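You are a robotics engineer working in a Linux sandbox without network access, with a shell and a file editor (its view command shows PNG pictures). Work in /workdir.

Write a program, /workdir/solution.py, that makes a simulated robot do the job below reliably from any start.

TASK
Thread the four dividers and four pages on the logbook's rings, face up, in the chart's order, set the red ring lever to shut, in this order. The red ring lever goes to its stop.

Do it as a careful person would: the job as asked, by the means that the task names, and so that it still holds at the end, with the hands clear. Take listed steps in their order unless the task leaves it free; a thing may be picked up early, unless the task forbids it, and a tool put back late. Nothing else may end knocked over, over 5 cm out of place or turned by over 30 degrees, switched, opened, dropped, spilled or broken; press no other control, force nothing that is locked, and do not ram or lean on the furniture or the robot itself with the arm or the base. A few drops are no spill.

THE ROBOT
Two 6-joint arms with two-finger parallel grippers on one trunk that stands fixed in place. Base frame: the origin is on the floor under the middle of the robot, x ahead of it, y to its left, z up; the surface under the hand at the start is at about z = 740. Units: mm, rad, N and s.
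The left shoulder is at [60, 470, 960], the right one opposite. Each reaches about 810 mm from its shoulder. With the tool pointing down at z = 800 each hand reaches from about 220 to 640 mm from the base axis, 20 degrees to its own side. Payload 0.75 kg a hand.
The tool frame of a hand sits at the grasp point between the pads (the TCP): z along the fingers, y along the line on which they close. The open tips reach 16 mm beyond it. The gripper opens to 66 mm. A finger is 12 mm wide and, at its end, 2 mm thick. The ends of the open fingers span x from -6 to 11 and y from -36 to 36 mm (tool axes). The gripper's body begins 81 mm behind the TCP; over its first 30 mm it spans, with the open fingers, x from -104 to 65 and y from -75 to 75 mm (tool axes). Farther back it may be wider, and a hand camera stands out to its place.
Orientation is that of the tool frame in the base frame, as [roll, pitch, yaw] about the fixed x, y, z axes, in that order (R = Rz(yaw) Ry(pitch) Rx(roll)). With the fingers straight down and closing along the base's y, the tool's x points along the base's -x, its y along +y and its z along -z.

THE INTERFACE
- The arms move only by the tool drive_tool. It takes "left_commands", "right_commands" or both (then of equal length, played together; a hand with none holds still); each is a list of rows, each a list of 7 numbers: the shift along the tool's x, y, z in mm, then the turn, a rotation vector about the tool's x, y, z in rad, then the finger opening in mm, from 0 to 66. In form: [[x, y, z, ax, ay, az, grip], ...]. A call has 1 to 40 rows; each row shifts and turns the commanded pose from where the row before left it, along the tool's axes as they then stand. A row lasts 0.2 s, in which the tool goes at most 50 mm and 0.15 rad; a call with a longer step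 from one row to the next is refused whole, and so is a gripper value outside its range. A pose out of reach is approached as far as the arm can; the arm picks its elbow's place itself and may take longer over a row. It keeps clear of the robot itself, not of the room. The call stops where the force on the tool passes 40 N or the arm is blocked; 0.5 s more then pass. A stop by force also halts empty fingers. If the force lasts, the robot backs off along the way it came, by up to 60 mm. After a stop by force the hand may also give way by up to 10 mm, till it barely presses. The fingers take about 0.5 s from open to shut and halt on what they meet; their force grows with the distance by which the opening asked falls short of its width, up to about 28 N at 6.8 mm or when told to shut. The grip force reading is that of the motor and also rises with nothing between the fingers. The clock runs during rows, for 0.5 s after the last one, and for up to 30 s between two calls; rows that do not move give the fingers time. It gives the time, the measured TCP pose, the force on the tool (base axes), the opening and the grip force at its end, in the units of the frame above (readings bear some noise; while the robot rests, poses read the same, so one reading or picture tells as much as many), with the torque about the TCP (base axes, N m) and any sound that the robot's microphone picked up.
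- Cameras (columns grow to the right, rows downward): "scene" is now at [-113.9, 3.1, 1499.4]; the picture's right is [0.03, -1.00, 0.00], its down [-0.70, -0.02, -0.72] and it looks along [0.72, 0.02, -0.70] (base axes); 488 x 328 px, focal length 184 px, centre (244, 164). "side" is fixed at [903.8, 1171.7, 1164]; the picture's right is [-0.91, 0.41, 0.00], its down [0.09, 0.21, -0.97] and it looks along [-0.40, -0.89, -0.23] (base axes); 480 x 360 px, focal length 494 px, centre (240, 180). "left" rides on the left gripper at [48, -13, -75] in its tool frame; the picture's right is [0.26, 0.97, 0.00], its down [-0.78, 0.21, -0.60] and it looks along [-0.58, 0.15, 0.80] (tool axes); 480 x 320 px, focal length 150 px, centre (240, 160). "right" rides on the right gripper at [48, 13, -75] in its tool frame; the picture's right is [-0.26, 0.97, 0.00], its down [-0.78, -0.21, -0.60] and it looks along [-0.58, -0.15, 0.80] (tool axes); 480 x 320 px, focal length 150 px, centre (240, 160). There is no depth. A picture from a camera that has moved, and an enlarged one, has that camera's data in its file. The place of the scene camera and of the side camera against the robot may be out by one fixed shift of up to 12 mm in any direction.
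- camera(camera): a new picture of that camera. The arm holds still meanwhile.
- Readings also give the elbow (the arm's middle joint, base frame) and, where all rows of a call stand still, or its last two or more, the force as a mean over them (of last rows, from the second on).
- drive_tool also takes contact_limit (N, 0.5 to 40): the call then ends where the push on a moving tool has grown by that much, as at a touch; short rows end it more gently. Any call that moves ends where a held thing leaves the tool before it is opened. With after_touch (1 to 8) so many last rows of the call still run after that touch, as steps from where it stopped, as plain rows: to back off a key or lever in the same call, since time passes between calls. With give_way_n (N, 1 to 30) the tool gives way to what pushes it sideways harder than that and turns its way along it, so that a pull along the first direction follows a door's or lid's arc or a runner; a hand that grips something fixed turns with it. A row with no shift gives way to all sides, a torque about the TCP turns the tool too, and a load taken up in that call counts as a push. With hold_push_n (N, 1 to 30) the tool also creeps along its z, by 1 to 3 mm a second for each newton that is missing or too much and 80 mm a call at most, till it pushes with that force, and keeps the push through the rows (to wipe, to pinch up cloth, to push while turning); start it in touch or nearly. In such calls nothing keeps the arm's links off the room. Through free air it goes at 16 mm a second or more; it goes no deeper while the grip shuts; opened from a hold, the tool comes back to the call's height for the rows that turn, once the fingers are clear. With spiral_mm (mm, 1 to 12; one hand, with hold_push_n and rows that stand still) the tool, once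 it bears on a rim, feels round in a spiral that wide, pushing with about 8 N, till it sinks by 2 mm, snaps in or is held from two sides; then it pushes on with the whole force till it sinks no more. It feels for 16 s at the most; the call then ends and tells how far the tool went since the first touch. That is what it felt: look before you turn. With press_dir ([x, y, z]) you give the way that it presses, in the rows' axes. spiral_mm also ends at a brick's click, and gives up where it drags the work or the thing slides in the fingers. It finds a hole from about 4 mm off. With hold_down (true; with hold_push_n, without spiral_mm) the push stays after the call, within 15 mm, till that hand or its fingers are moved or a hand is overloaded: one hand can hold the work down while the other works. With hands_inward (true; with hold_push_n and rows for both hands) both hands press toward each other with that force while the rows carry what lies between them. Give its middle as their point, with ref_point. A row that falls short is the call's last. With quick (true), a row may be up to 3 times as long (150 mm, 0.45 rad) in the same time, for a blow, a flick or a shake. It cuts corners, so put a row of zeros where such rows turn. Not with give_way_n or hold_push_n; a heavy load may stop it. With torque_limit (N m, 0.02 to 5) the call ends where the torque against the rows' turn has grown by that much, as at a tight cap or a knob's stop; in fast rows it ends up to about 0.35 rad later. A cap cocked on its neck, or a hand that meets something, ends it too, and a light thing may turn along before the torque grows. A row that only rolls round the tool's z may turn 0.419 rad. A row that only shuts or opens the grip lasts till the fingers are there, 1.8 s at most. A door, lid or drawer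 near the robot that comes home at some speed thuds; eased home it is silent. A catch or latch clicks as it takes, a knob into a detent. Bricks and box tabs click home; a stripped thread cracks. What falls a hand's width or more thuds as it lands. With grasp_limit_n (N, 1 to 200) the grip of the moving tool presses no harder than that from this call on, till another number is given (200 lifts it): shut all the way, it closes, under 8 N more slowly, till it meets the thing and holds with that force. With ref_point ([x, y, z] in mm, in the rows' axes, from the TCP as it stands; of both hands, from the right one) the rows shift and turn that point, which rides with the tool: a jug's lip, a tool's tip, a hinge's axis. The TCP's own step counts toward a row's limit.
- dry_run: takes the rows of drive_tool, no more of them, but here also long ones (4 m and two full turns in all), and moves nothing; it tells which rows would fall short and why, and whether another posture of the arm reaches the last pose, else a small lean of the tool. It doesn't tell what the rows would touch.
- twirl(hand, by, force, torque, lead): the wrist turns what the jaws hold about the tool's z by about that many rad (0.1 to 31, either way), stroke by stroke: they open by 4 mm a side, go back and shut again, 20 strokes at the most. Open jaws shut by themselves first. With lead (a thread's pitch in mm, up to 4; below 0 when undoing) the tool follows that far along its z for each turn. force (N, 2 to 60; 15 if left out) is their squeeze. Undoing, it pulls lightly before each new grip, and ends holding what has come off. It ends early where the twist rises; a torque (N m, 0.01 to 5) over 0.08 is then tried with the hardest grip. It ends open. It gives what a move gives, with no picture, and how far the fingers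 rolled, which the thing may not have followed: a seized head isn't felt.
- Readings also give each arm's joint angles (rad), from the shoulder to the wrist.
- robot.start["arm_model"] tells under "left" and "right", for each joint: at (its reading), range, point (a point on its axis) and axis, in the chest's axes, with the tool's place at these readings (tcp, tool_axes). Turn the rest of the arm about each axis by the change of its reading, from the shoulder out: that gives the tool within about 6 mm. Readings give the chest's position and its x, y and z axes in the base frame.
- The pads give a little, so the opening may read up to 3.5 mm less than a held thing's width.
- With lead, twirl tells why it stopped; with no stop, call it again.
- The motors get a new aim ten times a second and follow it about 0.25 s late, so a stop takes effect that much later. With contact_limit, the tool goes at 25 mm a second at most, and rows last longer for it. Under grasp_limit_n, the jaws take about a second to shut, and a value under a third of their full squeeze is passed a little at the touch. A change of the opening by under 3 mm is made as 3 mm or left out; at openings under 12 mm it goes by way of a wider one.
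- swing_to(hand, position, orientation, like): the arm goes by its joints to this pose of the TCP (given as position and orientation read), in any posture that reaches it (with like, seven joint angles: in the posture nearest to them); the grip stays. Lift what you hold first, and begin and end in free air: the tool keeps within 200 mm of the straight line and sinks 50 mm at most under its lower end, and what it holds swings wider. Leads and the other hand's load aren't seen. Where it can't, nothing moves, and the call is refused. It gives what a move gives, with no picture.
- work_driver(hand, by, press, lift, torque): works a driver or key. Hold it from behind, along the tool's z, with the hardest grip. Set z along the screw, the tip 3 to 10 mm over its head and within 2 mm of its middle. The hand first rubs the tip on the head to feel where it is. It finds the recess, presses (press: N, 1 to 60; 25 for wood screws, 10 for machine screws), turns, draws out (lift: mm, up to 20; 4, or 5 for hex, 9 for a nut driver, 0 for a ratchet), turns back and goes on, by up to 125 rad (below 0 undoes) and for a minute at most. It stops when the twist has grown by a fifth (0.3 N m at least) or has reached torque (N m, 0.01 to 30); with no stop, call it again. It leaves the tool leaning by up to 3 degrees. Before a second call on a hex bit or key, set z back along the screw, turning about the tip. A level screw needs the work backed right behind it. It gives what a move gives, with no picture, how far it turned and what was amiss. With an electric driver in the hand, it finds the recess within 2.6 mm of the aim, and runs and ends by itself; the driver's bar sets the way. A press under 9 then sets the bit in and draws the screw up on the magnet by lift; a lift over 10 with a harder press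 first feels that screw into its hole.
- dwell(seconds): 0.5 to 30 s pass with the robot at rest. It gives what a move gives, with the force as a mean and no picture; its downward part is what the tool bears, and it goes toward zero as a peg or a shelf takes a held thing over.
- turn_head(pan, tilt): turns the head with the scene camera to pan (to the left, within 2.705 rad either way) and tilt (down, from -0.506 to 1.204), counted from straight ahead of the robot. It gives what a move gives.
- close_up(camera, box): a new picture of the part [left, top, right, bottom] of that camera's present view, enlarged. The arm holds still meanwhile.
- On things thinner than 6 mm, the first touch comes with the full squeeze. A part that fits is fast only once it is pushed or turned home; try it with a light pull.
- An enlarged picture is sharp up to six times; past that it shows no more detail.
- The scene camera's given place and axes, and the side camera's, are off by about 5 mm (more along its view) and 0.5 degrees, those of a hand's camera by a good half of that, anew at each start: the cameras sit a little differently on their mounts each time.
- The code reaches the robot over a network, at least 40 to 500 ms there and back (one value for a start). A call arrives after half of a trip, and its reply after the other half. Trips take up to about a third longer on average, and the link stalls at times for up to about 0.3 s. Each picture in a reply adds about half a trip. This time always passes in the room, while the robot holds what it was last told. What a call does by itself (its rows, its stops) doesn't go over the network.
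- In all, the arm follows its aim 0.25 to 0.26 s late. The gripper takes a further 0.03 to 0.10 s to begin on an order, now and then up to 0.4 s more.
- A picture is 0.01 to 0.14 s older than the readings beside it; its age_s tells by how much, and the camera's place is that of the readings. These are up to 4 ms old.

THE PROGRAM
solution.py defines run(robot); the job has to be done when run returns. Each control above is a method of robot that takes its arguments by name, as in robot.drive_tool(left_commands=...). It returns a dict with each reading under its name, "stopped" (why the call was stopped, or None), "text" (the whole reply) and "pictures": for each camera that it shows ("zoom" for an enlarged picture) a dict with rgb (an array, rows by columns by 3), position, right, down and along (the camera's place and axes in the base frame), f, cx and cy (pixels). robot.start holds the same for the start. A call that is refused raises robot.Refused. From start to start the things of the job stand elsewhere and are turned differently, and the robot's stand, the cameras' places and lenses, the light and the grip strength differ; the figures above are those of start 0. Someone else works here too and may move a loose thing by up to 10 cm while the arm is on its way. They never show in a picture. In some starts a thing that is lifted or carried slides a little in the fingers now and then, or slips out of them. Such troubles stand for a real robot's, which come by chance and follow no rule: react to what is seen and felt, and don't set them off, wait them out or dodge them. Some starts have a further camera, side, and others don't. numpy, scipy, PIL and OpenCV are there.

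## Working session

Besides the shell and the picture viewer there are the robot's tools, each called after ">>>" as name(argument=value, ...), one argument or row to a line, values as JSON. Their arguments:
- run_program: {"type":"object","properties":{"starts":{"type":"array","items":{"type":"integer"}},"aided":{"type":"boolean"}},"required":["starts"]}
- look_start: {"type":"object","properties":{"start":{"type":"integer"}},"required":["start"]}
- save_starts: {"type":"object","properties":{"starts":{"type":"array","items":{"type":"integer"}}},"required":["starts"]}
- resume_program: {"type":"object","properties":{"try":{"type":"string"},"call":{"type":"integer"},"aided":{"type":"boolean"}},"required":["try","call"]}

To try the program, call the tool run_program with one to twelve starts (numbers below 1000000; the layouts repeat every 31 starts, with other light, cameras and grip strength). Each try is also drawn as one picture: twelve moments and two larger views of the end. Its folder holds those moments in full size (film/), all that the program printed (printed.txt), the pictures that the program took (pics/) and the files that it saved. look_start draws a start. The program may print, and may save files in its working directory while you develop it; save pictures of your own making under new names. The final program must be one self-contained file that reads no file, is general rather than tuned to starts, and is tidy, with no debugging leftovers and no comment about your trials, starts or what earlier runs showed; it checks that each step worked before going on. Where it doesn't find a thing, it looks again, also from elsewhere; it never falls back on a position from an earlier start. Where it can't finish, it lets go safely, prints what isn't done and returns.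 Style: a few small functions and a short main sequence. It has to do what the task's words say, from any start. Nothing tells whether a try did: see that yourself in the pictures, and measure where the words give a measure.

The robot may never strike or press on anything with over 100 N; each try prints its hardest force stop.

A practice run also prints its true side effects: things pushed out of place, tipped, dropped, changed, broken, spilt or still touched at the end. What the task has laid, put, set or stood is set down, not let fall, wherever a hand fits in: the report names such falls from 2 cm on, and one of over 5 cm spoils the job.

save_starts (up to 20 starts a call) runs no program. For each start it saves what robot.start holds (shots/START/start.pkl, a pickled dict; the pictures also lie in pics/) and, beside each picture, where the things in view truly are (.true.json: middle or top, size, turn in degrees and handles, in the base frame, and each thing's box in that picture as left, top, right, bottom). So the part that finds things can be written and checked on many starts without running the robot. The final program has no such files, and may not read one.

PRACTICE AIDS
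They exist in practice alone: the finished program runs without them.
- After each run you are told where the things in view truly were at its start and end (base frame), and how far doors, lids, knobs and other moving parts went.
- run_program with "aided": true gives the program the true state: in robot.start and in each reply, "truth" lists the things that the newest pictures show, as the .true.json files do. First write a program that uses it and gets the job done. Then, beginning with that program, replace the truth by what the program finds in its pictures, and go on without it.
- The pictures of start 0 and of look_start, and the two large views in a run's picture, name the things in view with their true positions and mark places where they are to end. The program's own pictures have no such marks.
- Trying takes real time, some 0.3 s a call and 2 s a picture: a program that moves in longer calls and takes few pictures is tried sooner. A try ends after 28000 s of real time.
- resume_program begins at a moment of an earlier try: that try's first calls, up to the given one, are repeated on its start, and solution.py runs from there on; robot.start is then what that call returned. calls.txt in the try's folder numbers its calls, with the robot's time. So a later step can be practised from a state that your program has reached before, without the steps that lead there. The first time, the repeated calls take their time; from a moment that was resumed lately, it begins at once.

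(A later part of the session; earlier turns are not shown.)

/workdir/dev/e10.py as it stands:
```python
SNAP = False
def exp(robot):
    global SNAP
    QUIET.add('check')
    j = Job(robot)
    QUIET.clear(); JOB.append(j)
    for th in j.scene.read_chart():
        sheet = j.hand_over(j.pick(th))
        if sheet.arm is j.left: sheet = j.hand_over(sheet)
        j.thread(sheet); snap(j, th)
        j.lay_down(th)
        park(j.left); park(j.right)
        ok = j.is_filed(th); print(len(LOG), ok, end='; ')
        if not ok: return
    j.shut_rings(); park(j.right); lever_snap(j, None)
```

```bash
cd /workdir && wc -l src/* dev/harness.py dev/e10.py && cat src/a_base.py src/b_arm.py
```

```text
  239 src/a_base.py
  164 src/b_arm.py
  235 src/c_see.py
   38 src/d_room.py
  206 src/e_job.py
   75 dev/harness.py
   15 dev/e10.py
  972 total
"""File four dividers and four pages on the logbook's rings, then shut the rings.

Units are mm and rad, poses are 4 x 4 matrices. A sheet's frame has its origin between
its two holes, x toward its heading and z out of its face; the binder's frame lies
likewise between its two posts. The world frame is the base frame as the scene camera
sees it; each arm is calibrated against that by its own camera.
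"""
from copy import deepcopy
from itertools import product

import cv2
import numpy as np
from numpy.linalg import inv, norm
from scipy.spatial.transform import Rotation

TABLE = 740.0
LEVEL = {"binder": TABLE + 2.6, "page": TABLE + 21.7, "divider": TABLE + 47.0}
COLOURS = ("red", "yellow", "green", "blue")
TINT = {"white": (0, .3, .7), "dark": (-.3, -.4, -.3), "any": (0, 0, 0), "red": (1, -1, 0),
        "yellow": (0, 1, -1), "green": (-1, 1, 0), "blue": (-1, 0, 1)}
TIP = np.array([3.0, 0.0, 16.0])  # where the fingertips meet, in the tool frame


class Trouble(Exception):
    """A step did not work."""


# ---------------------------------------------------------------- geometry

def turn(vector):
    return cv2.Rodrigues(np.array(vector, float))[0]


def turn_vector(matrix):
    return Rotation.from_matrix(matrix[:3, :3]).as_rotvec()


def swivel(start, end):
    """The least turn that takes one direction to the other."""
    axis = np.cross(start, end)
    return turn(axis / (norm(axis) + 1e-12) * np.arctan2(norm(axis), np.dot(start, end)))


def frame(place=(0, 0, 0), axes=np.eye(3)):
    pose = np.eye(4)
    pose[:3, :3], pose[:3, 3] = axes, place
    return pose


def step(twist):
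    return frame(twist[:3], turn(twist[3:6]))


def twist_of(pose):
    return np.r_[pose[:3, 3], turn_vector(pose)]


def span(first, second):
    """By how many mm two poses differ, for things the size of a sheet."""
    twist = twist_of(inv(first) @ second)
    return max(norm(twist[:3]), 80 * norm(twist[3:]))


def flat(x, y, yaw, z=0.0):
    return frame((x, y, z), turn([0, 0, yaw]))


def put(pose, points):
    return np.asarray(points, float) @ pose[:3, :3].T + pose[:3, 3]


def yaw_of(pose):
    return np.arctan2(pose[1, 0], pose[0, 0])


def grid(*spans):
    return np.stack(np.meshgrid(*[np.linspace(*span) for span in spans]), -1).reshape(-1, len(spans))


def tool_at(tip, heading, pitch, roll):
    """The tool pose with the fingertips at tip. Angles are in degrees; at a roll of 0
    the tool's y points up, at 180 down, and at 90 its x points up."""
    heading, pitch, roll = np.radians([heading, pitch, roll])
    level = np.array([[0, 0, 1], [1, 0, 0], [0, 1, 0]], float)
    axes = turn([0, 0, heading]) @ turn([0, pitch, 0]) @ level @ turn([0, 0, roll])
    return frame(tip, axes) @ frame(-TIP)


# ---------------------------------------------------------------- fitting outlines to pictures

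class View:
    """A picture and its camera. Pixels that are not free are left out of every fit."""

    def __init__(self, picture):
        axes = np.column_stack([picture[key] for key in ("right", "down", "along")])
        self.pose = frame(picture["position"], Rotation.from_matrix(axes).as_matrix())
        self.f, self.centre = picture["f"], np.array([picture["cx"], picture["cy"]])
        self.rgb = cv2.GaussianBlur(picture["rgb"].astype(np.float32), (0, 0), .7)
        self.size = np.array(self.rgb.shape[1::-1])
        self.free = np.ones(self.rgb.shape[:2], np.float32)

    def pixel(self, points, pose=None):
        pose = self.pose if pose is None else pose
        local = (np.asarray(points, float) - pose[:3, 3]) @ pose[:3, :3]
        return self.centre + self.f * local[..., :2] / np.maximum(local[..., 2:], .01)

    def ray(self, pixels):
        plane = (np.asarray(pixels, float) - self.centre) / self.f
        return np.insert(plane, 2, 1, axis=-1) @ self.pose[:3, :3].T

    def on_level(self, pixels, z):
        ray = self.ray(pixels)
        return self.pose[:3, 3] + ray * (z - self.pose[2, 3]) / ray[..., 2:]

    def hide(self, points, margin=4):
        """Leave out the part of the picture that a thing with these points covers."""
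        points = points[put(inv(self.pose), points)[:, 2] > 5]
        if len(points) > 2:
            hull = cv2.convexHull(self.pixel(points).astype(np.int32))
            cv2.polylines(cv2.fillConvexPoly(self.free, hull, 0), [hull], True, 0, 2 * margin)


def sample(image, pixels):
    """The image's values at a 2-d grid of pixel places; zero outside it."""
    at = (np.clip(pixels, -99, 9999) - .5).astype(np.float32)
    return cv2.remap(image, at[..., 0], at[..., 1], cv2.INTER_LINEAR)


def edge_line(corners, tint, gap=6.0):
    """Rows of (point, tangent, tint) along a line that has this tint on its left."""
    corners = np.array([(*corner, 0)[:3] for corner in corners], float)
    rows = []
    for a, b in zip(corners, corners[1:]):
        count = max(1, int(norm(b - a) / gap))
        rows += [np.r_[a + (b - a) * (k + .5) / count, (b - a) / norm(b - a), TINT[tint]]
                 for k in range(count)]
    return np.array(rows)


def edge_box(x0, x1, y0, y1, tint, gap=6.0):
    return edge_line([(x0, y0), (x1, y0), (x1, y1), (x0, y1), (x0, y0)], tint, gap)


def placed(pose, edges):
    return np.c_[put(pose, edges[:, :3]), edges[:, 3:6] @ pose[:3, :3].T, edges[:, 6:]]


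def contrast(change, tints):
    return np.where(tints.any(-1), (change * tints).sum(-1), .5 * norm(change, axis=-1))


def showing(view, poses, edges):
    """How well the edges show at each of these camera poses."""
    scores = [[]]
    for first in range(0, len(poses), 2000):
        some = poses[first:first + 2000]
        at, ahead = (view.pixel((points - some[:, None, :3, 3]) @ some[:, :3, :3], np.eye(4))
                     for points in (edges[:, :3], edges[:, :3] + edges[:, 3:6]))
        length = norm(ahead - at, axis=2, keepdims=True) + 1e-9
        across = 3 * (ahead - at)[..., ::-1] * [-1, 1] / length
        drop = contrast(sample(view.rgb, at - across) - sample(view.rgb, at + across), edges[:, 6:])
        free = sample(view.free, at - across) * sample(view.free, at + across)
        scores.append((np.clip(drop, -40, 40) * free * np.minimum(length[..., 0], .2)).sum(1))
    return np.concatenate(scores)


def match_edges(view, pose, edges, reach):
    """Seek each edge point's step within reach pixels: (found, pixel, normal, in view)."""
    at = view.pixel(edges[:, :3], pose)
    along = view.pixel(edges[:, :3] + .2 * edges[:, 3:6], pose) - at
    along /= norm(along, axis=1, keepdims=True) + 1e-9
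    normal = along[:, ::-1] * [-1, 1]
    offsets = np.arange(-reach - 1, reach + 1.1, .5)
    places = at[:, None] + offsets[:, None] * normal[:, None]
    colour = sum(sample(view.rgb, places + k * along[:, None]) for k in (-1, 0, 1)) / 3
    free = sample(view.free, places) > .99
    drop = contrast(colour[:, :-2] - colour[:, 2:], edges[:, None, 6:])
    before, here, after = drop[:, :-2], drop[:, 1:-1], drop[:, 2:]
    peak = (here >= before) & (here > after) & (here > 4) & free[:, :-4] & free[:, 4:]
    offsets = offsets[2:-2]
    best = np.arange(len(at)), (here * peak * np.exp(-.5 * (offsets / (reach + 1)) ** 2)).argmax(1)
    bend = np.minimum(before[best] - 2 * here[best] + after[best], -1e-6)
    offset = offsets[best[1]] + .25 * (before[best] - after[best]) / bend
    return peak[best], at + offset[:, None] * normal, normal, free[:, free.shape[1] // 2]


class Fit:
    """Fit numbers x, expected within their spread about zero, so that model(x), a list of
    (view, camera pose, edges), lies on the pictures."""

    def __init__(self, model, spread, reaches=(10, 7, 4, 2, 2), start=0):
        spread = np.array(spread, float)
        self.x = np.zeros(len(spread)) + start
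        for reach in reaches:
            matches = [match_edges(*part, reach) for part in model(self.x)]

            def misfit(x):
                return np.concatenate([
                    ((view.pixel(edges[ok, :3], pose) - pixel[ok]) * normal[ok]).sum(1)
                    for (view, pose, edges), (ok, pixel, normal, _) in zip(model(x), matches)])

            now = misfit(self.x)
            slopes = np.column_stack([(misfit(self.x + d / 1e3) - now) * 1e3 for d in np.diag(spread)])
            change = np.zeros(len(spread))
            for scale in np.geomspace(1.5 * reach, max(.8, reach / 3), 6):
                weight = (1 + ((now + slopes @ change) / scale) ** 2) ** -2 / (.3 + reach / 4) ** 2
                firmness = slopes.T @ (slopes * weight[:, None]) + np.eye(len(spread))
                change = -np.linalg.solve(firmness, slopes.T @ (weight * now) + self.x / spread)
            self.x = self.x + change * spread
        self.seen = np.concatenate([match[3] for match in matches])
        self.hit = np.concatenate([match[0] for match in matches])
        self.hit[self.hit] = abs(misfit(self.x)) < 1.2
        self.share = (self.hit & self.seen).sum() / max(self.seen.sum(), 1)
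        self.covariance = inv(firmness) * np.outer(spread, spread)


def seek(view, eye, edges, spread, count=1500):
    """Fit the camera pose eye(x), starting from the best of many guesses."""
    guesses = np.random.default_rng(0).normal(size=(count, len(spread))) * spread
    best = guesses[showing(view, np.array([eye(x) for x in guesses]), edges[::2]).argsort()[-3:]]
    fits = [Fit(lambda x: [(view, eye(x), edges)], spread, (10, 8, 5, 3, 2, 2), x) for x in (0, *best)]
    return max(fits, key=lambda fit: fit.hit.sum())


def outline_of(kind, colour):
    if kind == "page":
        return np.r_[edge_box(-85.5, 85.5, -98, 10, "white"), edge_box(44, 79.5, -94, -11, colour)]
    if kind == "divider":
        return edge_box(-85.5, 85.5, -98, 20, colour)
    return np.concatenate([edge_box(-92, 92, *span, "white")
                           for span in ((-107.2, 42.8), (49, 92.5), (99, 247))])


BINDER = ("binder", "white")
SHEETS = [(kind, colour) for kind in ("divider", "page") for colour in COLOURS]
OUTLINE = {thing: outline_of(*thing) for thing in SHEETS + [BINDER]}
LEFT_EDGE = {"page": 10, "divider": 20}
HOLES = np.array([(-40.0, 0, 0), (40.0, 0, 0)])
POSTS = HOLES + (0, 0, 30)  # their tips

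# ---------------------------------------------------------------- the arms

def finger_outline(opening):
    lines = []
    for s in (1, -1):
        y = opening / 2
        back = [(14.85, s * (y + 17.6), -19), (7.8, s * (y + 2.1), 16)]
        pad = [(7.8, s * y, 16), (-1.95, s * y, 16), (-20.4, s * (y + 5.1), -34)]
        lines += [edge_line(line[::s], "dark", 1.7) for line in (back, pad)]
    return np.concatenate(lines)


class Arm:
    """One arm. Its readings are off by some degrees, so it is steered through a model of
    those errors that is fitted anew whenever its camera has found where the hand truly is."""

    JOINTS = [0, 1, 3, 4, 5, 6]
    # joint offsets, joint sag per N m, shift and turn of the base, shift and turn of the tool
    SPREAD = np.repeat([.05, .01, 5, .005, 2.5, .005], [6, 6, 3, 3, 3, 3])
    DRIFT = np.repeat([.004, 0, 0, 0, .7, .003], [6, 6, 3, 3, 3, 3])

    def __init__(self, robot, side):
        self.robot, self.side, self.sign = robot, side, 1 if side == "left" else -1
        start, model = robot.start, robot.start["arm_model"][side]
        chest = frame(start["chest position"])
        self.points = put(chest, model["point"])[self.JOINTS]
        self.axes = np.array(model["axis"])[self.JOINTS]
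        self.axes /= norm(self.axes, axis=1, keepdims=True)
        self.zero = np.array(model["at"])[self.JOINTS]
        self.limits = np.array(model["range"])[self.JOINTS].T + [[.03], [-.03]]
        axes = Rotation.from_matrix(np.array(model["tool_axes"]).T).as_matrix()
        self.home = chest @ frame(model["tcp"], axes)
        self.errors, self.doubt = np.zeros(len(self.SPREAD)), np.diag(self.SPREAD ** 2)
        self.slack = np.array([[3, 22, 5, 6, 8, 3], [3, 8, 5, 1, 0, 3]]) / 1e3
        self.opening = 66.0
        self.note(start)
        self.aim = self.reading
        view = self.whole = View(start["pictures"][side])
        self.given_mount, fingers = inv(self.reading) @ view.pose, finger_outline(self.width)
        fit = Fit(lambda x: [(view, frame(x) @ self.given_mount, fingers)], [3] * 3, (14, 10, 7, 4, 2, 2))
        self.mount = frame(fit.x) @ self.given_mount

    def note(self, reply):
        value = {key[len(self.side) + 1:]: reply[key] for key in reply if key.startswith(self.side)}
        self.q, self.width = np.array(value["joint angles"])[self.JOINTS], value["width"]
        self.force = np.array(value["force"])  # debug
        self.read(frame(value["position"], Rotation.from_euler("xyz", value["orientation"]).as_matrix()))

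    def read(self, pose):
        self.reading, self.q = pose, self.solve(pose, self.q, true=False)[0]

    def chain(self, q):
        """The tool's pose as it would be read, and each joint's point and axis."""
        pose, points, axes = np.eye(4), [], []
        for point, axis, angle in zip(self.points, self.axes, q - self.zero):
            points.append(pose[:3, :3] @ point + pose[:3, 3])
            axes.append(pose[:3, :3] @ axis)
            bend = turn(axis * angle)
            pose = pose @ frame(point - bend @ point, bend)
        return pose @ self.home, np.array(points), np.array(axes)

    def loads(self, q):
        """Roughly the torque of the arm's weight on each joint, in N m."""
        pose, points, axes = self.chain(q)
        weights = ((points[2], 8, 2), (points[4], 7, 3), (put(pose, (-10, 0, -110)), 10, 6))
        torque = np.zeros(6)
        for centre, weight, count in weights:
            lever = (centre - points) / 1e3
            torque[:count] += (weight * (axes[:, 1] * lever[:, 0] - axes[:, 0] * lever[:, 1]))[:count]
        return torque

    def true_at(self, q, errors=None, loads=None):
        errors = self.errors if errors is None else errors
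        loads = self.loads(q) if loads is None else loads
        return step(errors[12:18]) @ self.chain(q + errors[:6] + errors[6:12] * loads)[0] @ step(errors[18:])

    @property
    def pose(self):
        return self.true_at(self.q)

    def solve(self, goal, q, true=True):
        """Joint readings near q that bring the tool to the goal, and by how much they miss it."""
        for _ in range(40):
            pose, points, axes = self.chain(q)
            pose = self.true_at(q) if true else pose
            miss = np.r_[goal[:3, 3] - pose[:3, 3], 200 * turn_vector(goal[:3, :3] @ pose[:3, :3].T)]
            if norm(miss) < .02:
                break
            slopes = np.r_[np.cross(axes, pose[:3, 3] - points).T, 200 * axes.T]
            change = np.linalg.solve(slopes.T @ slopes + 25 * np.eye(6), slopes.T @ miss)
            q = np.clip(q + change * min(1, .4 / abs(change).max()), *self.limits)
        return q, norm(miss)

    def posture(self, goal):
        """Joint readings for the goal with the wrist bent the way it is at the start, or None."""
        for roll in (0, 1.5, -1.5):
            q, miss = self.solve(goal, np.array([.4, .3, 1.8, roll, 1, -roll]))
            if miss < .5 and q[4] > .15 and q[2] > .45:
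                return q
        return None

    def rows(self, postures):
        aims = [self.aim] + [self.chain(q)[0] for q in postures]
        self.aim = aims[-1]
        return [[*twist_of(inv(a) @ b).tolist(), float(self.opening)] for a, b in zip(aims, aims[1:])]

    def play(self, postures, **options):
        rows = self.rows(postures)
        for first in range(0, len(rows), 40):
            reply = self.robot.drive_tool(**{self.side + "_commands": rows[first:first + 40]}, **options)
            self.note(reply)
            if reply["stopped"]:
                self.aim = self.reading
                raise Trouble(f"the {self.side} arm was stopped: {reply['stopped']}")

    def aimed(self):
        return self.solve(self.aim, self.q, true=False)[0]

    def swing(self, goal):
        """Go to the goal by the joints."""
        first, last = self.aimed(), self.posture(goal)
        if last is None:
            raise Trouble(f"a pose is out of the {self.side} arm's reach")
        way = [self.chain(q)[0] for q in np.linspace(first, last, 9)]
        steps = np.array([twist_of(inv(a) @ b) for a, b in zip(way, way[1:])])
        count = 8 * max(norm(steps[:, :3], axis=1).max() / 42, norm(steps[:, 3:], axis=1).max() / .13)
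        self.play(np.linspace(first, last, int(count) + 2)[1:])

    def go(self, *goals, pace=30, **options):
        """Go straight through the goals, by pace mm a row."""
        postures = [self.aimed()]
        for goal in goals:
            pose = self.true_at(postures[-1])
            twist = twist_of(inv(pose) @ goal)
            count = int(max(norm(twist[:3]) / pace, norm(twist[3:]) / min(.12, pace / 200))) + 1
            for share in np.linspace(0, 1, count + 1)[1:]:
                q, miss = self.solve(pose @ step(twist * share), postures[-1])
                if miss > 1:
                    raise Trouble(f"a way is out of the {self.side} arm's reach")
                postures.append(q)
        self.play(postures[1:], **options)

    def glide(self, *goals, pace=3):
        """Follow a short way closely: aim each joint ahead by the slack that friction leaves it."""
        postures, q = [], self.q
        for goal in goals:
            target = self.solve(goal, q)[0]
            way = np.sign(target - q) * (abs(target - q) > .0012)
            index = (way > 0).astype(int), np.arange(6)
            count = int(max(span(self.true_at(q), goal) / pace, abs(target - q).max() / .04)) + 1
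            postures += list(np.linspace(q, target, count + 1)[1:] + way * self.slack[index])
            q = target
        self.play(postures + postures[-1:] * 2 + [q + (self.slack[1] - self.slack[0]) / 2])
        self.slack[index] = np.clip(self.slack[index] + .5 * way * (q - self.q), -.01, .035)

    def settle(self, goal, within, tries=3):
        for _ in range(tries):
            if span(self.pose, goal) > within:
                self.glide(goal, pace=10)

    def jaws(self, opening, **options):
        self.opening = opening
        self.play([self.aimed()] * 2, **options)
```

```bash
cd /workdir && cat src/c_see.py src/d_room.py
```

```text
# ---------------------------------------------------------------- seeing

# hue, its play and the least saturation
HUES = {"red": (4, 13, .4), "yellow": (49, 10, .55), "green": (132, 30, .27), "blue": (217, 25, .3)}


def coloured(view, colour):
    hue, richness, light = cv2.split(cv2.cvtColor(view.rgb / 255, cv2.COLOR_RGB2HSV))
    middle, play, least = HUES[colour]
    return view.free * (abs((hue - middle + 180) % 360 - 180) < play) * (richness > least) * (light > .15)


def has_colour(view, thing, poses):
    """For each pose, whether the picture has the thing's colour where it belongs."""
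    if thing == BINDER:
        return np.ones(len(poses), bool)
    spots = grid((56, 68, 2) if thing[0] == "page" else (-60, 0, 2), (-80, -20, 4), (0, 0, 1), (1, 1, 1))
    pixels = view.pixel((spots @ np.transpose(poses, (0, 2, 1)))[..., :3])
    return sample(cv2.dilate(coloured(view, thing[1]), np.ones((5, 5))), pixels).mean(1) > .6


def blobs(view, colour):
    mask = cv2.morphologyEx(coloured(view, colour).astype(np.uint8), cv2.MORPH_CLOSE, np.ones((3, 3)))
    found = cv2.findContours(mask, cv2.RETR_EXTERNAL, cv2.CHAIN_APPROX_NONE)[0]
    return [blob[:, 0] for blob in sorted(found, key=cv2.contourArea, reverse=True) if len(blob) > 15]


def box_around(view, point, zoom):
    half = view.size / zoom / 2
    middle = np.clip(view.pixel(point), half, view.size - half)
    return np.r_[middle - half, middle + half].tolist()


def apart(first, second):
    """How far a sheet's holes are at one pose from where they are at the other."""
    return norm((put(first, HOLES) - put(second, HOLES))[:, :2], axis=1).max()


def lies_at(view, thing, pose):
    fit = Fit(lambda x: [(view, view.pose, placed(pose @ flat(*x), OUTLINE[thing]))], (5, 5, .05), (5, 3, 2))
    debug("target", round(fit.share, 2), fit.x)
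    return fit.share > .5 and apart(pose, pose @ flat(*fit.x)) < 5


class Scene:
    """The scene camera, and the places of the things as it has seen them."""

    def __init__(self, robot):
        self.robot, self.correction, self.places = robot, np.eye(4), {}
        robot.turn_head(pan=0, tilt=.87)
        self.whole = View(robot.camera(camera="scene")["pictures"]["scene"])

    def view(self, point, zoom):
        view = View(self.robot.close_up(camera="scene", box=box_around(self.whole, point, zoom))["pictures"]["zoom"])
        view.pose = view.pose @ self.correction
        return view

    def edges(self):
        return np.concatenate([placed(pose, OUTLINE[thing]) for thing, pose in self.places.items()])

    @staticmethod
    def fit_lying(view, thing, guess):
        fit = Fit(lambda x: [(view, view.pose, placed(guess @ flat(*x), OUTLINE[thing]))],
                  (15, 15, .15), (14, 10, 7, 4, 2, 2))
        tints = np.unique(OUTLINE[thing][:, 6:], axis=0, return_inverse=True)[1].ravel()
        expected = np.maximum(np.bincount(tints, fit.seen), np.bincount(tints) / 2)
        return (np.bincount(tints, fit.hit) / expected).min(), guess @ flat(*fit.x)

    def check(self, thing, guess):
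        """The thing's pose if it lies near the guess, else None; and the picture."""
        view = self.view(put(guess, OUTLINE[thing][:, :3].mean(0)), 5)
        share, pose = self.fit_lying(view, thing, guess)
        debug("check", thing, round(share, 2), twist_of(inv(guess) @ pose)[[0, 1, 5]] * [1, 1, 57], show=[(view, view.pose, placed(pose, OUTLINE[thing]))])
        return (pose if share > .45 and has_colour(view, thing, [pose]).all() else None), view

    def find(self, thing, overview):
        guesses = np.tile(flat(0, 0, 0, LEVEL[thing[0]]), (41 * 101 * 13, 1, 1))
        spots = grid((220, 700, 41), (-600, 600, 101), (-.6, .6, 13))
        guesses[:, :2, 3], guesses[:, :3, :3] = spots[:, :2], Rotation.from_rotvec(spots * (0, 0, 1)).as_matrix()
        guesses = guesses[np.concatenate([has_colour(overview, thing, some) for some in np.array_split(guesses, 4)])]
        best = showing(overview, inv(guesses) @ overview.pose, OUTLINE[thing][::4]).argsort()[-6:]
        fits = [self.fit_lying(overview, thing, guess) for guess in guesses[best]]
        for _, guess in sorted(fits, key=lambda fit: -fit[0])[:2]:
            pose, view = self.check(thing, guess)
            if pose is not None:
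                self.places[thing] = pose
                return view
        raise Trouble(f"the {thing[1]} {thing[0]} is not to be seen")

    def locate(self, thing):
        """Look where the thing is now: where it was, or else anywhere."""
        pose = self.check(thing, self.places[thing])[0] if thing in self.places else None
        if pose is None:
            self.find(thing, self.overview())
        else:
            self.places[thing] = pose
        return self.places[thing]

    def overview(self):
        return self.view((430, 0, TABLE), 1.5)

    def survey(self):
        """Find everything, and true up the camera by the things' known sizes and heights."""
        overview, things = self.overview(), SHEETS + [BINDER]
        views = [self.find(thing, overview) for thing in things]

        def poses(x):
            return {thing: self.places[thing] @ flat(*move) for thing, move in zip(things, x[6:].reshape(-1, 3))}

        fit = Fit(lambda x: [(view, view.pose @ step(x), placed(pose, OUTLINE[thing]))
                             for view, (thing, pose) in zip(views, poses(x).items())],
                  [7] * 3 + [.008] * 3 + [30, 30, .1] * 9, (5, 3, 2, 2))
        self.places, self.correction = poses(fit.x), self.correction @ step(fit.x)
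        debug("survey", fit.x[:6] * [1, 1, 1, 57, 57, 57], fit.share)

    def read_chart(self):
        """The chart shows two rows of four: dividers in full colour, pages by their headers."""
        view = self.view((780, 30, TABLE + 130), 2.2)
        for thing, pose in self.places.items():
            view.hide(put(pose, OUTLINE[thing][:, :3]), 1)
        paper = (view.rgb.min(2) > .75 * view.rgb.max(2)) & (view.rgb.min(2) > 90)
        spots = {}
        for colour in COLOURS:
            drawn = []
            for blob in blobs(view, colour):
                inside = cv2.fillConvexPoly(np.zeros(paper.shape, np.uint8), cv2.convexHull(blob), 1)
                around = cv2.dilate(inside, np.ones((9, 9))) > cv2.dilate(inside, np.ones((5, 5)))
                if paper[around].mean() > .85 and view.free[around].all():
                    drawn.append((blob[:, 0].mean(), blob[:, 1].min()))
            spots.update(zip((("divider", colour), ("page", colour)), drawn))
        if len(spots) < len(SHEETS):
            raise Trouble("the chart cannot be read")
        rows = sorted(spots, key=lambda thing: spots[thing][1])
        return sorted(rows[:4], key=spots.get) + sorted(rows[4:], key=spots.get)


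def hand_view(arm, point=None):
    """A picture from the hand's camera with its fingers left out, enlarged about the point if given."""
    if point is None:
        view = View(arm.robot.camera(camera=arm.side)["pictures"][arm.side])
    else:
        arm.whole.pose = arm.pose @ arm.mount
        view = View(arm.robot.close_up(camera=arm.side, box=box_around(arm.whole, point, 2))["pictures"]["zoom"])
    arm.read(view.pose @ inv(arm.given_mount))
    view.pose = arm.pose @ arm.mount
    fingers = put(arm.pose, hand_points(arm.sign, arm.width)[0])
    view.hide(fingers[::2])
    view.hide(fingers[1::2])
    return view


def fix_hand(arm, scene, sheet=None):
    """Find where the hand truly is from the things that its camera sees past the held sheet.
    Gives the picture, or None if it does not match them."""
    view, loads = hand_view(arm), arm.loads(arm.q)
    view.free[cv2.dilate(view.rgb.max(2), np.ones((9, 9))) < 70] = 0
    if sheet:
        view.hide(sheet.outline()[:, :3], 10)
    play = np.linalg.cholesky(arm.doubt + np.diag(arm.DRIFT ** 2))
    fit = seek(view, lambda x: arm.true_at(arm.q, arm.errors + play @ x, loads) @ arm.mount,
               scene.edges(), np.ones(len(play)))
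    pose = arm.true_at(arm.q, arm.errors + play @ fit.x)  # debug
    debug("fix", arm.side, twist_of(inv(arm.pose) @ pose) * [1, 1, 1, 57, 57, 57], round(norm(fit.x), 1), fit.hit.sum(), fit.seen.sum(), show=[(view, pose @ arm.mount, scene.edges())])
    if fit.share < .55 or fit.hit.sum() < 50:
        return None
    arm.errors, arm.doubt = arm.errors + play @ fit.x, play @ fit.covariance @ play.T
    view.pose = arm.pose @ arm.mount
    return view


def fit_hole(views, middle, rim):
    shifts = grid(*[(-6, 6, 9)] * 3)
    poses = inv([middle @ frame(shift) for shift in shifts])
    start = shifts[sum(showing(view, poses @ view.pose, rim) for view in views).argmax()]
    return Fit(lambda x: [(view, view.pose, placed(middle @ frame(x), rim)) for view in views], [4] * 3, (3, 2, 2), start)


class HeldSheet:
    """A sheet pinched by one hand, which has just shut on it where it was at this pose."""

    def __init__(self, thing, arm, pose):
        self.thing, self.arm, self.bend = thing, arm, np.zeros(4)
        held = inv(arm.pose @ frame(TIP)) @ pose
        self.held = frame(axes=swivel(held[:3, 2], (0, -arm.sign, 0))) @ held  # seen from the fingertips
        self.held[1, 3] = 0

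    def pose(self, slip=np.zeros(6)):
        return self.arm.pose @ frame(TIP) @ step(slip) @ self.held

    def tool_for(self, pose):
        return pose @ inv(frame(TIP) @ self.held)

    def bent(self, rows, more=0):
        u, v = rows[:, 0] / 85, (rows[:, 1] + 44) / 54
        sag = np.c_[u * u, u * v, v * v, u * u * v] @ (self.bend + more)
        return rows + np.outer(sag, np.arange(rows.shape[1]) == 2)

    def outline(self, x=np.zeros(10)):
        return placed(self.pose(x), self.bent(OUTLINE[self.thing], x[6:]))

    def locate(self, scene):
        """See that it is in the fingers, and how it has slid in them."""
        view = scene.view(put(self.pose(), (0, -44, 0)), 3)
        rim = self.bent(edge_box(-85.5, 85.5, -98, LEFT_EDGE[self.thing[0]], "any", 4))
        fit = seek(view, lambda x: inv(self.pose(x)) @ view.pose, rim, (5, 5, 7, .07, .12, .07), 3000)
        debug("locate", fit.x * [1, 1, 1, 57, 57, 57], round(fit.share, 2), show=[(view, view.pose, placed(self.pose(fit.x), rim))])
        if fit.share < .4:
            raise Trouble("it is not in the fingers")
        self.held = step(fit.x) @ self.held

    def find_holes(self, scene, watcher):
        """Where the two holes are, as the scene camera and the other hand's camera see them.
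        The binder's place is brought up to date as well."""
        binder, kind = scene.places[BINDER], self.thing[0]
        views = [scene.view(put(binder, (10, 0, 30)), 6), hand_view(watcher, put(binder, (0, 15, 25)))]
        behind = deepcopy(views)
        for view in behind:
            view.hide(self.outline()[:, :3], 8)
        fit = Fit(lambda x: [(view, view.pose @ step(x[3:] * k), placed(binder @ flat(*x[:3]), OUTLINE[BINDER]))
                             for k, view in enumerate(behind)], [5, 5, .05] + [1] * 3 + [.005] * 3, (7, 4, 2, 2))
        scene.places[BINDER], views[1].pose = binder @ flat(*fit.x[:3]), views[1].pose @ step(fit.x[3:])
        f0 = fit  # debug
        fit = Fit(lambda x: [(view, view.pose, self.outline(x)) for view in views],
                  [5] * 3 + [.08] * 3 + [4 if kind == "page" else .01] * 4, (20, 14, 9, 5, 3, 2))
        self.held, self.bend = step(fit.x) @ self.held, self.bend + fit.x[6:]
        angles = np.linspace(0, -2 * np.pi, 17)
        hole = edge_line(4 * np.c_[np.cos(angles), np.sin(angles)], "white" if kind == "page" else self.thing[1])
        middles = [self.pose() @ frame(middle) for middle in self.bent(HOLES)]
        fits = [fit_hole(views, middle, hole) for middle in middles]
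        debug("sheet", f0.x[:6], round(f0.share, 2), '|', fit.x * np.repeat([1, 57, 1], [3, 3, 4]), round(fit.share, 2), np.ravel([f.x for f in fits]), [int(f.hit.sum()) for f in fits],
              show=[(v, v.pose, np.concatenate([placed(scene.places[BINDER], OUTLINE[BINDER]), self.outline()] + [placed(m @ frame(f.x), hole) for f, m in zip(fits, middles)])) for v in views])
        if fit.share < .45:
            raise Trouble("it is not to be seen above the posts")
        return np.array([put(middle, fit.x) for middle, fit in zip(middles, fits)])

# ---------------------------------------------------------------- keeping clear

def hand_points(sign, opening):
    """Points all over the fingers and the gripper's body, in the tool frame."""
    across, out, back, side = grid((0, 1, 5), (0, 1, 5), (0, 1, 20), (-1, 1, 2)).T
    back = 96 * back ** 1.5
    x0, x1 = np.maximum(-2 - .37 * back, -28), np.minimum(8 + .2 * back, 23)
    y0, y1 = np.minimum(.1 * back, 5), np.minimum(2 + .44 * back, 26)
    fingers = np.c_[x0 + (x1 - x0) * across, side * (opening / 2 + y0 + (y1 - y0) * out), 16 - back]
    rail = grid((-22, 18, 4), (-75, 75, 25), (-105, -80, 3))
    camera = grid((40, 65, 2), (-10, 10, 3), (-97, -77, 3)) - (0, 14 * sign, 0)
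    bracket = grid((-112, 18, 8), (-24, 24, 3), (-140, -100, 3))
    wrist = grid((-30, 30, 3), (-30, 30, 3), (-230, -140, 5))
    return fingers, np.r_[rail, camera, bracket, wrist]


def gap_to(points, boxes):
    """The least distance of the points from boxes given as (pose, low corner, high corner)."""
    gaps = []
    for pose, low, high in boxes:
        local = put(inv(pose), points)
        out = np.maximum(low - local, local - high)
        gaps.append((norm(np.maximum(out, 0), axis=1) + np.minimum(out.max(1), 0)).min())
    return min(gaps)


def sheet_box(kind, pose):
    return (pose, (-86, -98, -1), (86, 10, 0)) if kind == "page" else (pose, (-86, -98, -2), (86, 20, 0))


def rack_boxes(page):
    """The wooden block under a page, the one for the divider behind it, and their base."""
    return [(page, (-63.5, -117, -22), (95, 19, -1)), (page, (141, -117, -22), (263, 19, 23)),
            (page, (95, -117, -22), (141, 19, -14))]


FURNITURE = [(np.eye(4), (190, -900, 0), (1200, 900, TABLE)), (np.eye(4), (-300, -560, 0), (180, 560, 833))]
```

```bash
cd /workdir && cat src/e_job.py dev/harness.py dev/e10.py dev/mk.sh
```

```text
# ---------------------------------------------------------------- the job

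HANGING = frame((360, 24, 935), turn([0, np.pi / 2, 0]))  # hung upright, even a page stays flat
RELEASE = 30
# The holes' way onto the posts, as (to the left, up) from their tips. A page is hooked on
# and drawn back a little, because it would buckle if it were pushed.
STROKE = {"divider": [(0, 6), (0, -13)], "page": [(6, 4), (-10, -6), (-11, -17)]}
PIVOT = np.array([-71, 32, 3.4])  # of the lever, in the binder's frame


def raised(pose, height):
    return frame((0, 0, height)) @ pose


def backed(pose, distance):
    return pose @ frame((0, 0, -distance))


def side_grip(arm, kind, x, depth, z=0, heading=90, pitch=0, roll=0):
    """A grip on the edge of a sheet that faces this arm, in the sheet's frame."""
    if arm.side == "left":
        return tool_at((x, LEFT_EDGE[kind] - depth, z), -heading, pitch, 180 - roll)
    return tool_at((x, depth - 98, z), heading, pitch, roll)


def park(arm):
    arm.opening = 66
    arm.swing(tool_at((330, 470 * arm.sign, 1030), 0, 90, -90))


class Job:
    def __init__(self, robot):
        self.robot, self.left, self.right = robot, Arm(robot, "left"), Arm(robot, "right")
        park(self.left)
        park(self.right)
        self.scene = Scene(robot)
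        self.scene.survey()
        self.places, self.pile = self.scene.places, 0
        self.blocks = [box for colour in COLOURS for box in rack_boxes(self.places["page", colour])]

    def obstacles(self, but=None):
        lying = [sheet_box(thing[0], self.places[thing]) for thing in SHEETS if thing in self.places and thing != but]
        return FURNITURE + self.blocks + lying

    def choose_grip(self, arm, thing):
        """The pinch on the sheet's overhanging corner that leaves most room, and its opening."""
        kind, sheet = thing[0], self.places[thing]
        corner = put(sheet @ side_grip(arm, kind, -85.5, 0), TIP)
        others = [box for box in self.obstacles(thing) if gap_to([corner], [box]) < 200]
        shapes = {opening: hand_points(arm.sign, opening) for opening in (26, 34, 42)}
        choices = []
        for inset, sink, heading, pitch, roll, opening in product(
                (6, 9, 12), (1, 4), range(30, 91, 12), range(36, 69, 8), (0, 15), shapes):
            grip = sheet @ side_grip(arm, kind, inset - 85.5, 12, -sink, heading, pitch, roll)
            fingers, body = (put(grip, points) for points in shapes[opening])
            room = min(9, gap_to(fingers, [sheet_box(kind, sheet)]) + 4)
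            if room > 3:
                room = min(room, gap_to(fingers, others), gap_to(body, others) - 7)
                depth = (put(grip, TIP) - corner) @ grip[:3, 2]
                choices.append((room + .3 * inset + .5 * min(depth, 13) + 5 * abs(grip[2, 1]), grip, opening, (inset, sink, heading, pitch, roll, opening, room, depth)))
        for _, grip, opening, info in sorted(choices, key=lambda choice: -choice[0]):
            if all(arm.posture(pose) is not None for pose in (grip, raised(backed(grip, 30), 70))):
                debug("grip", thing, np.array(info))
                return grip, opening
        raise Trouble("there is no room to take hold of it")

    def pick(self, thing):
        """Lift the sheet by a corner."""
        place = self.scene.locate(thing)
        arm = self.left if place[1, 3] > 0 else self.right
        grip, opening = self.choose_grip(arm, thing)
        arm.swing(raised(backed(grip, 30), 70))
        fix_hand(arm, self.scene)
        arm.opening = opening
        arm.go(raised(backed(grip, 30), 8))
        view = fix_hand(arm, self.scene)
        if not view or not lies_at(view, thing, place):
            raise Trouble("it is not where it was seen")
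        arm.settle(backed(grip, 22), 1.5, 2)
        arm.go(backed(grip, 4), pace=8)
        arm.settle(grip, 1.2, 3)
        snap(self, thing)
        arm.jaws(0)
        snap(self, thing)
        sheet = HeldSheet(thing, arm, self.places.pop(thing))
        arm.go(raised(grip, 40), frame((40, -30 * arm.sign, 1000 - place[2, 3])) @ grip, pace=20)
        return sheet

    def hand_over(self, sheet):
        """Pass the sheet to the other hand; the right one takes the middle of its edge."""
        giver = sheet.arm
        taker = self.right if giver is self.left else self.left
        grip = side_grip(taker, sheet.thing[0], 0 if taker is self.right else -60, 20)
        taker.opening = 56
        giver.swing(sheet.tool_for(HANGING))
        taker.swing(backed(HANGING @ grip, 65))
        fix_hand(giver, self.scene, sheet)
        fix_hand(taker, self.scene, sheet)
        sheet.locate(self.scene)
        snap(self, sheet.thing)
        place = sheet.pose()
        taker.go(backed(place @ grip, 35), place @ grip, pace=15)
        taker.settle(place @ grip, 2, 2)
        taker.jaws(0)
        snap(self, sheet.thing)
        giver.jaws(50)
        giver.go(backed(giver.pose, 60))
        return HeldSheet(sheet.thing, taker, place)

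    def first_clear(self, ways):
        """The first of these lists of poses that the open right hand reaches with room to spare."""
        points, boxes = np.concatenate(hand_points(self.right.sign, RELEASE)), self.obstacles()
        for poses in ways:
            if all(gap_to(put(pose, points), boxes) > 10 and self.right.posture(pose) is not None for pose in poses):
                debug("pitch", round(-np.degrees(np.arcsin(poses[0][2, 2]))))
                return poses
        raise Trouble("there is no room for the hand beside the binder")

    def watch_posts(self, sheet):
        """Put the left hand's camera where it sees the posts from the side, past its own fingers."""
        binder = self.places[BINDER]
        for distance, slope, heading in ((190, 45, 0), (200, 38, 15), (230, 33, 20), (270, 30, 25), (330, 28, 25)):
            eye = POSTS.mean(0) + distance * np.array([0, np.cos(np.radians(slope)), np.sin(np.radians(slope))])
            pose = binder @ tool_at(eye, heading - 90, slope + 10, -90) @ frame(TIP - self.left.mount[:3, 3])
            if self.left.posture(pose) is not None:
                debug("watch", distance)
                self.left.opening = 66
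                self.left.swing(pose)
                return fix_hand(self.left, self.scene, sheet)
        raise Trouble("the left hand cannot get a view of the posts")

    def thread(self, sheet):
        arm = self.right
        if sheet.thing[0] == "page":
            sheet.held = frame(axes=turn([.28, 0, 0])) @ sheet.held
        above = self.places[BINDER] @ tool_at((0, -5, 72), 90, 28, 0) @ frame(-sheet.held[:3, 3])
        arm.swing(raised(backed(above, 60), 40))
        self.watch_posts(sheet)
        arm.go(above)
        fix_hand(arm, self.scene, sheet)
        holes = sheet.find_holes(self.scene, self.left)
        first, *stroke = STROKE[sheet.thing[0]]
        low, = self.first_clear([self.aligned(holes, stroke[-1], tilt)] for tilt in np.arange(-.25, .3, .025))
        above = frame(self.places[BINDER][:3, 1:3] @ np.subtract(first, stroke[-1])) @ raised(low, 12)
        arm.go(raised(above, 20), pace=10)
        hanging_free = sheet.held, sheet.bend
        for _ in range(6):
            arm.glide(above, pace=5)
            sheet.held, sheet.bend = hanging_free
            holes = sheet.find_holes(self.scene, self.left)
            for _ in range(5):
                arm.settle(self.aligned(holes, first), .8)
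                holes = sheet.find_holes(self.scene, self.left)
                debug("holes", self.from_posts(holes).ravel())
                if (abs(self.from_posts(holes) - (0, *first)) < (1.3, 1.3, 2)).all():
                    break
            arm.glide(*[self.aligned(holes, spot) for spot in stroke])
            off = self.from_posts(sheet.find_holes(self.scene, self.left))
            debug("HOLES", off.ravel())
            if off[:, 2].max() < -5 and abs(off[:, :2]).max() < 3.8:
                return
        raise Trouble("its holes do not go onto the posts")

    def from_posts(self, holes):
        return put(inv(self.places[BINDER]), holes) - POSTS

    def aligned(self, holes, spot, tilt=0):
        """The right hand's pose that brings these holes to a spot of the stroke."""
        posts = put(self.places[BINDER], POSTS + (0, *spot))
        turning = turn(-tilt * self.places[BINDER][:3, 0]) @ swivel(holes[1] - holes[0], posts[1] - posts[0])
        return frame(posts.mean(0), turning) @ frame(-holes.mean(0)) @ self.right.pose

    def lay_down(self, thing):
        """Let the threaded sheet's free edge down on the lower finger, and draw that out."""
        poses = self.first_clear(
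            [self.places[BINDER] @ tool_at((0, y, self.pile + height), heading, pitch, 0) @ frame((0, RELEASE / 2, 0))
             for y in (-88, -116)] for height, heading, pitch in product(range(15, 50, 5), (90, 70, 50), range(30, 58, 3)))
        debug("lay", put(inv(self.places[BINDER]) @ poses[0], TIP - (0, RELEASE / 2, 0))[2] - self.pile)
        self.right.jaws(RELEASE)
        self.right.go(poses[0], pace=8)
        snap(self, thing)
        self.right.go(poses[1], pace=8)
        self.right.go(raised(backed(poses[1], 30), 100))

    def is_filed(self, thing):
        binder = self.scene.locate(BINDER)
        self.pile += 1.25
        pose = self.scene.check(thing, raised(binder, self.pile))[0]
        return pose is not None and apart(pose, binder) < 6

    def shut_rings(self):
        """Slip the lower finger under the lever's end and follow its arc."""
        arm, binder = self.right, self.scene.locate(BINDER)
        arc = [(-112, 33, 3), (-95, 33, 3)] + [PIVOT + 25 * np.array([-np.cos(a), 0, np.sin(a)]) for a in np.radians([15, 30, 45, 62])]
        poses = [binder @ tool_at(tip, 45, 38, 0) @ frame((0, 33, 0)) for tip in arc]
        arm.opening = 66
        arm.swing(raised(poses[0], 70))
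        fix_hand(arm, self.scene)
        arm.go(raised(poses[0], 14))
        fix_hand(arm, self.scene)
        arm.settle(poses[0], 1.2, 3)
        for pose in poses[1:]:
            arm.go(pose, pace=3)
            lever_snap(self, pose)
        arm.go(backed(poses[-1], 30), raised(backed(poses[-1], 40), 100))

# ---- dev harness
import pickle, time, os, traceback
np.set_printoptions(precision=1, suppress=True, linewidth=200)
LOG = []
PAGE_NAMES = {'shut down page': 'blue', 'cameras page': 'green', 'batteries page': 'yellow', 'start up page': 'red'}
def draw_fit(v, T, E, k=2, gam=.7):
    im = cv2.resize((255*(v.rgb[..., ::-1]/255.)**gam).astype(np.uint8), None, fx=k, fy=k, interpolation=cv2.INTER_CUBIC)
    im[cv2.resize(v.free, im.shape[1::-1]) < .5, 0] = 120
    g, U, n, seen = match_edges(v, T, E, 2)
    for u, a, w in zip(v.pixel(E[:, :3], T), g, U):
        if abs(u).max() < 2000: cv2.circle(im, tuple(int(t) for t in np.round(u*k*16-8)), 18, (0, 255, 0) if a and np.linalg.norm(u-w) < 1.2 else (255, 0, 255), -1, cv2.LINE_AA, 4)
    return im
QUIET = set()
DBG = []
def debug(*a, show=None):
    if a[0] in QUIET: return
    DBG.append(' '.join(map(str, (len(LOG),) + a)))
    for i, part in enumerate(show or []):
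        cv2.imwrite(f'fit{len(LOG):03d}_{a[0]}_{i}.jpg', draw_fit(*part))
class Spy:
    def __init__(s, robot):
        s._r = robot; s.start = robot.start; s.Refused = robot.Refused; s.truth = {t['name']: t for t in robot.start.get('truth', [])}
    def __getattr__(s, name):
        def f(**k):
            r = getattr(s._r, name)(**k); LOG.append((name, k, r))
            s.truth.update({t['name']: t for t in r.get('truth', [])})
            if r['stopped']: print(len(LOG), 'STOPPED', r['stopped'])
            for line in r['text'].split('\n'):
                if 'sound' in line or 'heard' in line: print(len(LOG), line)
            return r
        return f
def true_places(truth):
    P = {}
    for n, t in truth.items():
        if n in PAGE_NAMES:
            c = np.array(t['own_corners']); d = c[3]+c[2]-c[0]-c[1]; a = np.arctan2(d[1], d[0])
            P['page', PAGE_NAMES[n]] = flat(*c.mean(0)[:2], a, LEVEL['page']) @ frame((0, 44, 0))
        elif 'divider' in n:
            P['divider', n.split()[0]] = flat(*t['centre'][:2], np.radians(t['yaw']+90), LEVEL['divider']) @ frame((0, 44, 0))
        elif 'binder' in n:
            P[BINDER] = flat(*t['centre'][:2], np.radians(t['yaw']+90), LEVEL['binder']) @ frame((0, 32, 0))
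    return P
def dzoom(robot, cam, p, k):
    v = View(robot.camera(camera=cam)['pictures'][cam]) if cam != 'side' or 'side' not in robot.start['pictures'] else View(robot.start['pictures']['side'])
    h = v.size/k/2; u = np.clip(v.pixel(p), h, v.size-h)
    return View(robot.close_up(camera=cam, box=[*map(float, u-h), *map(float, u+h)])['pictures']['zoom'])
def run(robot):
    robot = Spy(robot)
    try: exp(robot)
    except Trouble as t: print(len(LOG), 'TROUBLE', t, traceback.extract_tb(t.__traceback__)[2].name)
    except Exception: traceback.print_exc(-2, file=__import__('sys').stdout)
    finally: open('dbg.txt', 'w').write('\n'.join(DBG)+'\n'); pickle.dump(TRACK, open('track.pkl', 'wb')); pickle.dump((robot.start, LOG), open('log.pkl', 'wb'))
def tname(th): return {v: k for k, v in PAGE_NAMES.items()}[th[1]] if th[0] == 'page' else th[1]+' divider'
SNAP = True
def snap(job, th, S=None):
    if not SNAP: return
    r = job.robot; t = r.truth[tname(th)]; p = np.array(t['centre'])
    v = job.scene.view(p, 4.5)
    if 'side' in r.start['pictures']: dzoom(r, 'side', p, 3.5)
    t = r.truth[tname(th)]
    debug('snap', th, np.array(t.get('own_corners', t['centre'])).astype(int).tolist(), t.get('yaw'), t.get('tilt'), 'w', job.left.width, job.right.width, show=None if S is None else [(v, v.pose, placed(S, OUTLINE[th]))])

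def lever_snap(job, goal):
    r = job.robot; B = job.places[BINDER]; p = put(B, (-80, 32, 20))
    job.scene.view(p, 6)
    if 'side' in r.start['pictures']: dzoom(r, 'side', p, 6)
    r.camera(camera='right')
    debug('lever', put(inv(B) @ job.right.pose, TIP - (0, 33, 0)), job.right.force, r.truth['red ring lever'].get('now'), r.truth['logbook binder']['centre'], r.truth['logbook binder']['yaw'])
TRACK = []; JOB = []
_play = Arm.play
def play(self, postures, **k):
    try: _play(self, postures, **k)
    finally: TRACK.append((len(LOG), self.side, self.pose, self.opening, self.errors.copy(), dict(JOB[0].places) if JOB and hasattr(JOB[0], 'places') else {}))
Arm.play = play
SNAP = False
def exp(robot):
    global SNAP
    QUIET.add('check')
    j = Job(robot)
    QUIET.clear(); JOB.append(j)
    for th in j.scene.read_chart():
        sheet = j.hand_over(j.pick(th))
        if sheet.arm is j.left: sheet = j.hand_over(sheet)
        j.thread(sheet); snap(j, th)
        j.lay_down(th)
        park(j.left); park(j.right)
        ok = j.is_filed(th); print(len(LOG), ok, end='; ')
        if not ok: return
    j.shut_rings(); park(j.right); lever_snap(j, None)
#!/bin/sh
# mk.sh experiment.py [extra line]
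cd /workdir; cat src/[a-y]*.py dev/harness.py $1 > solution.py; echo "$2" >> solution.py; python3 -m py_compile solution.py
```

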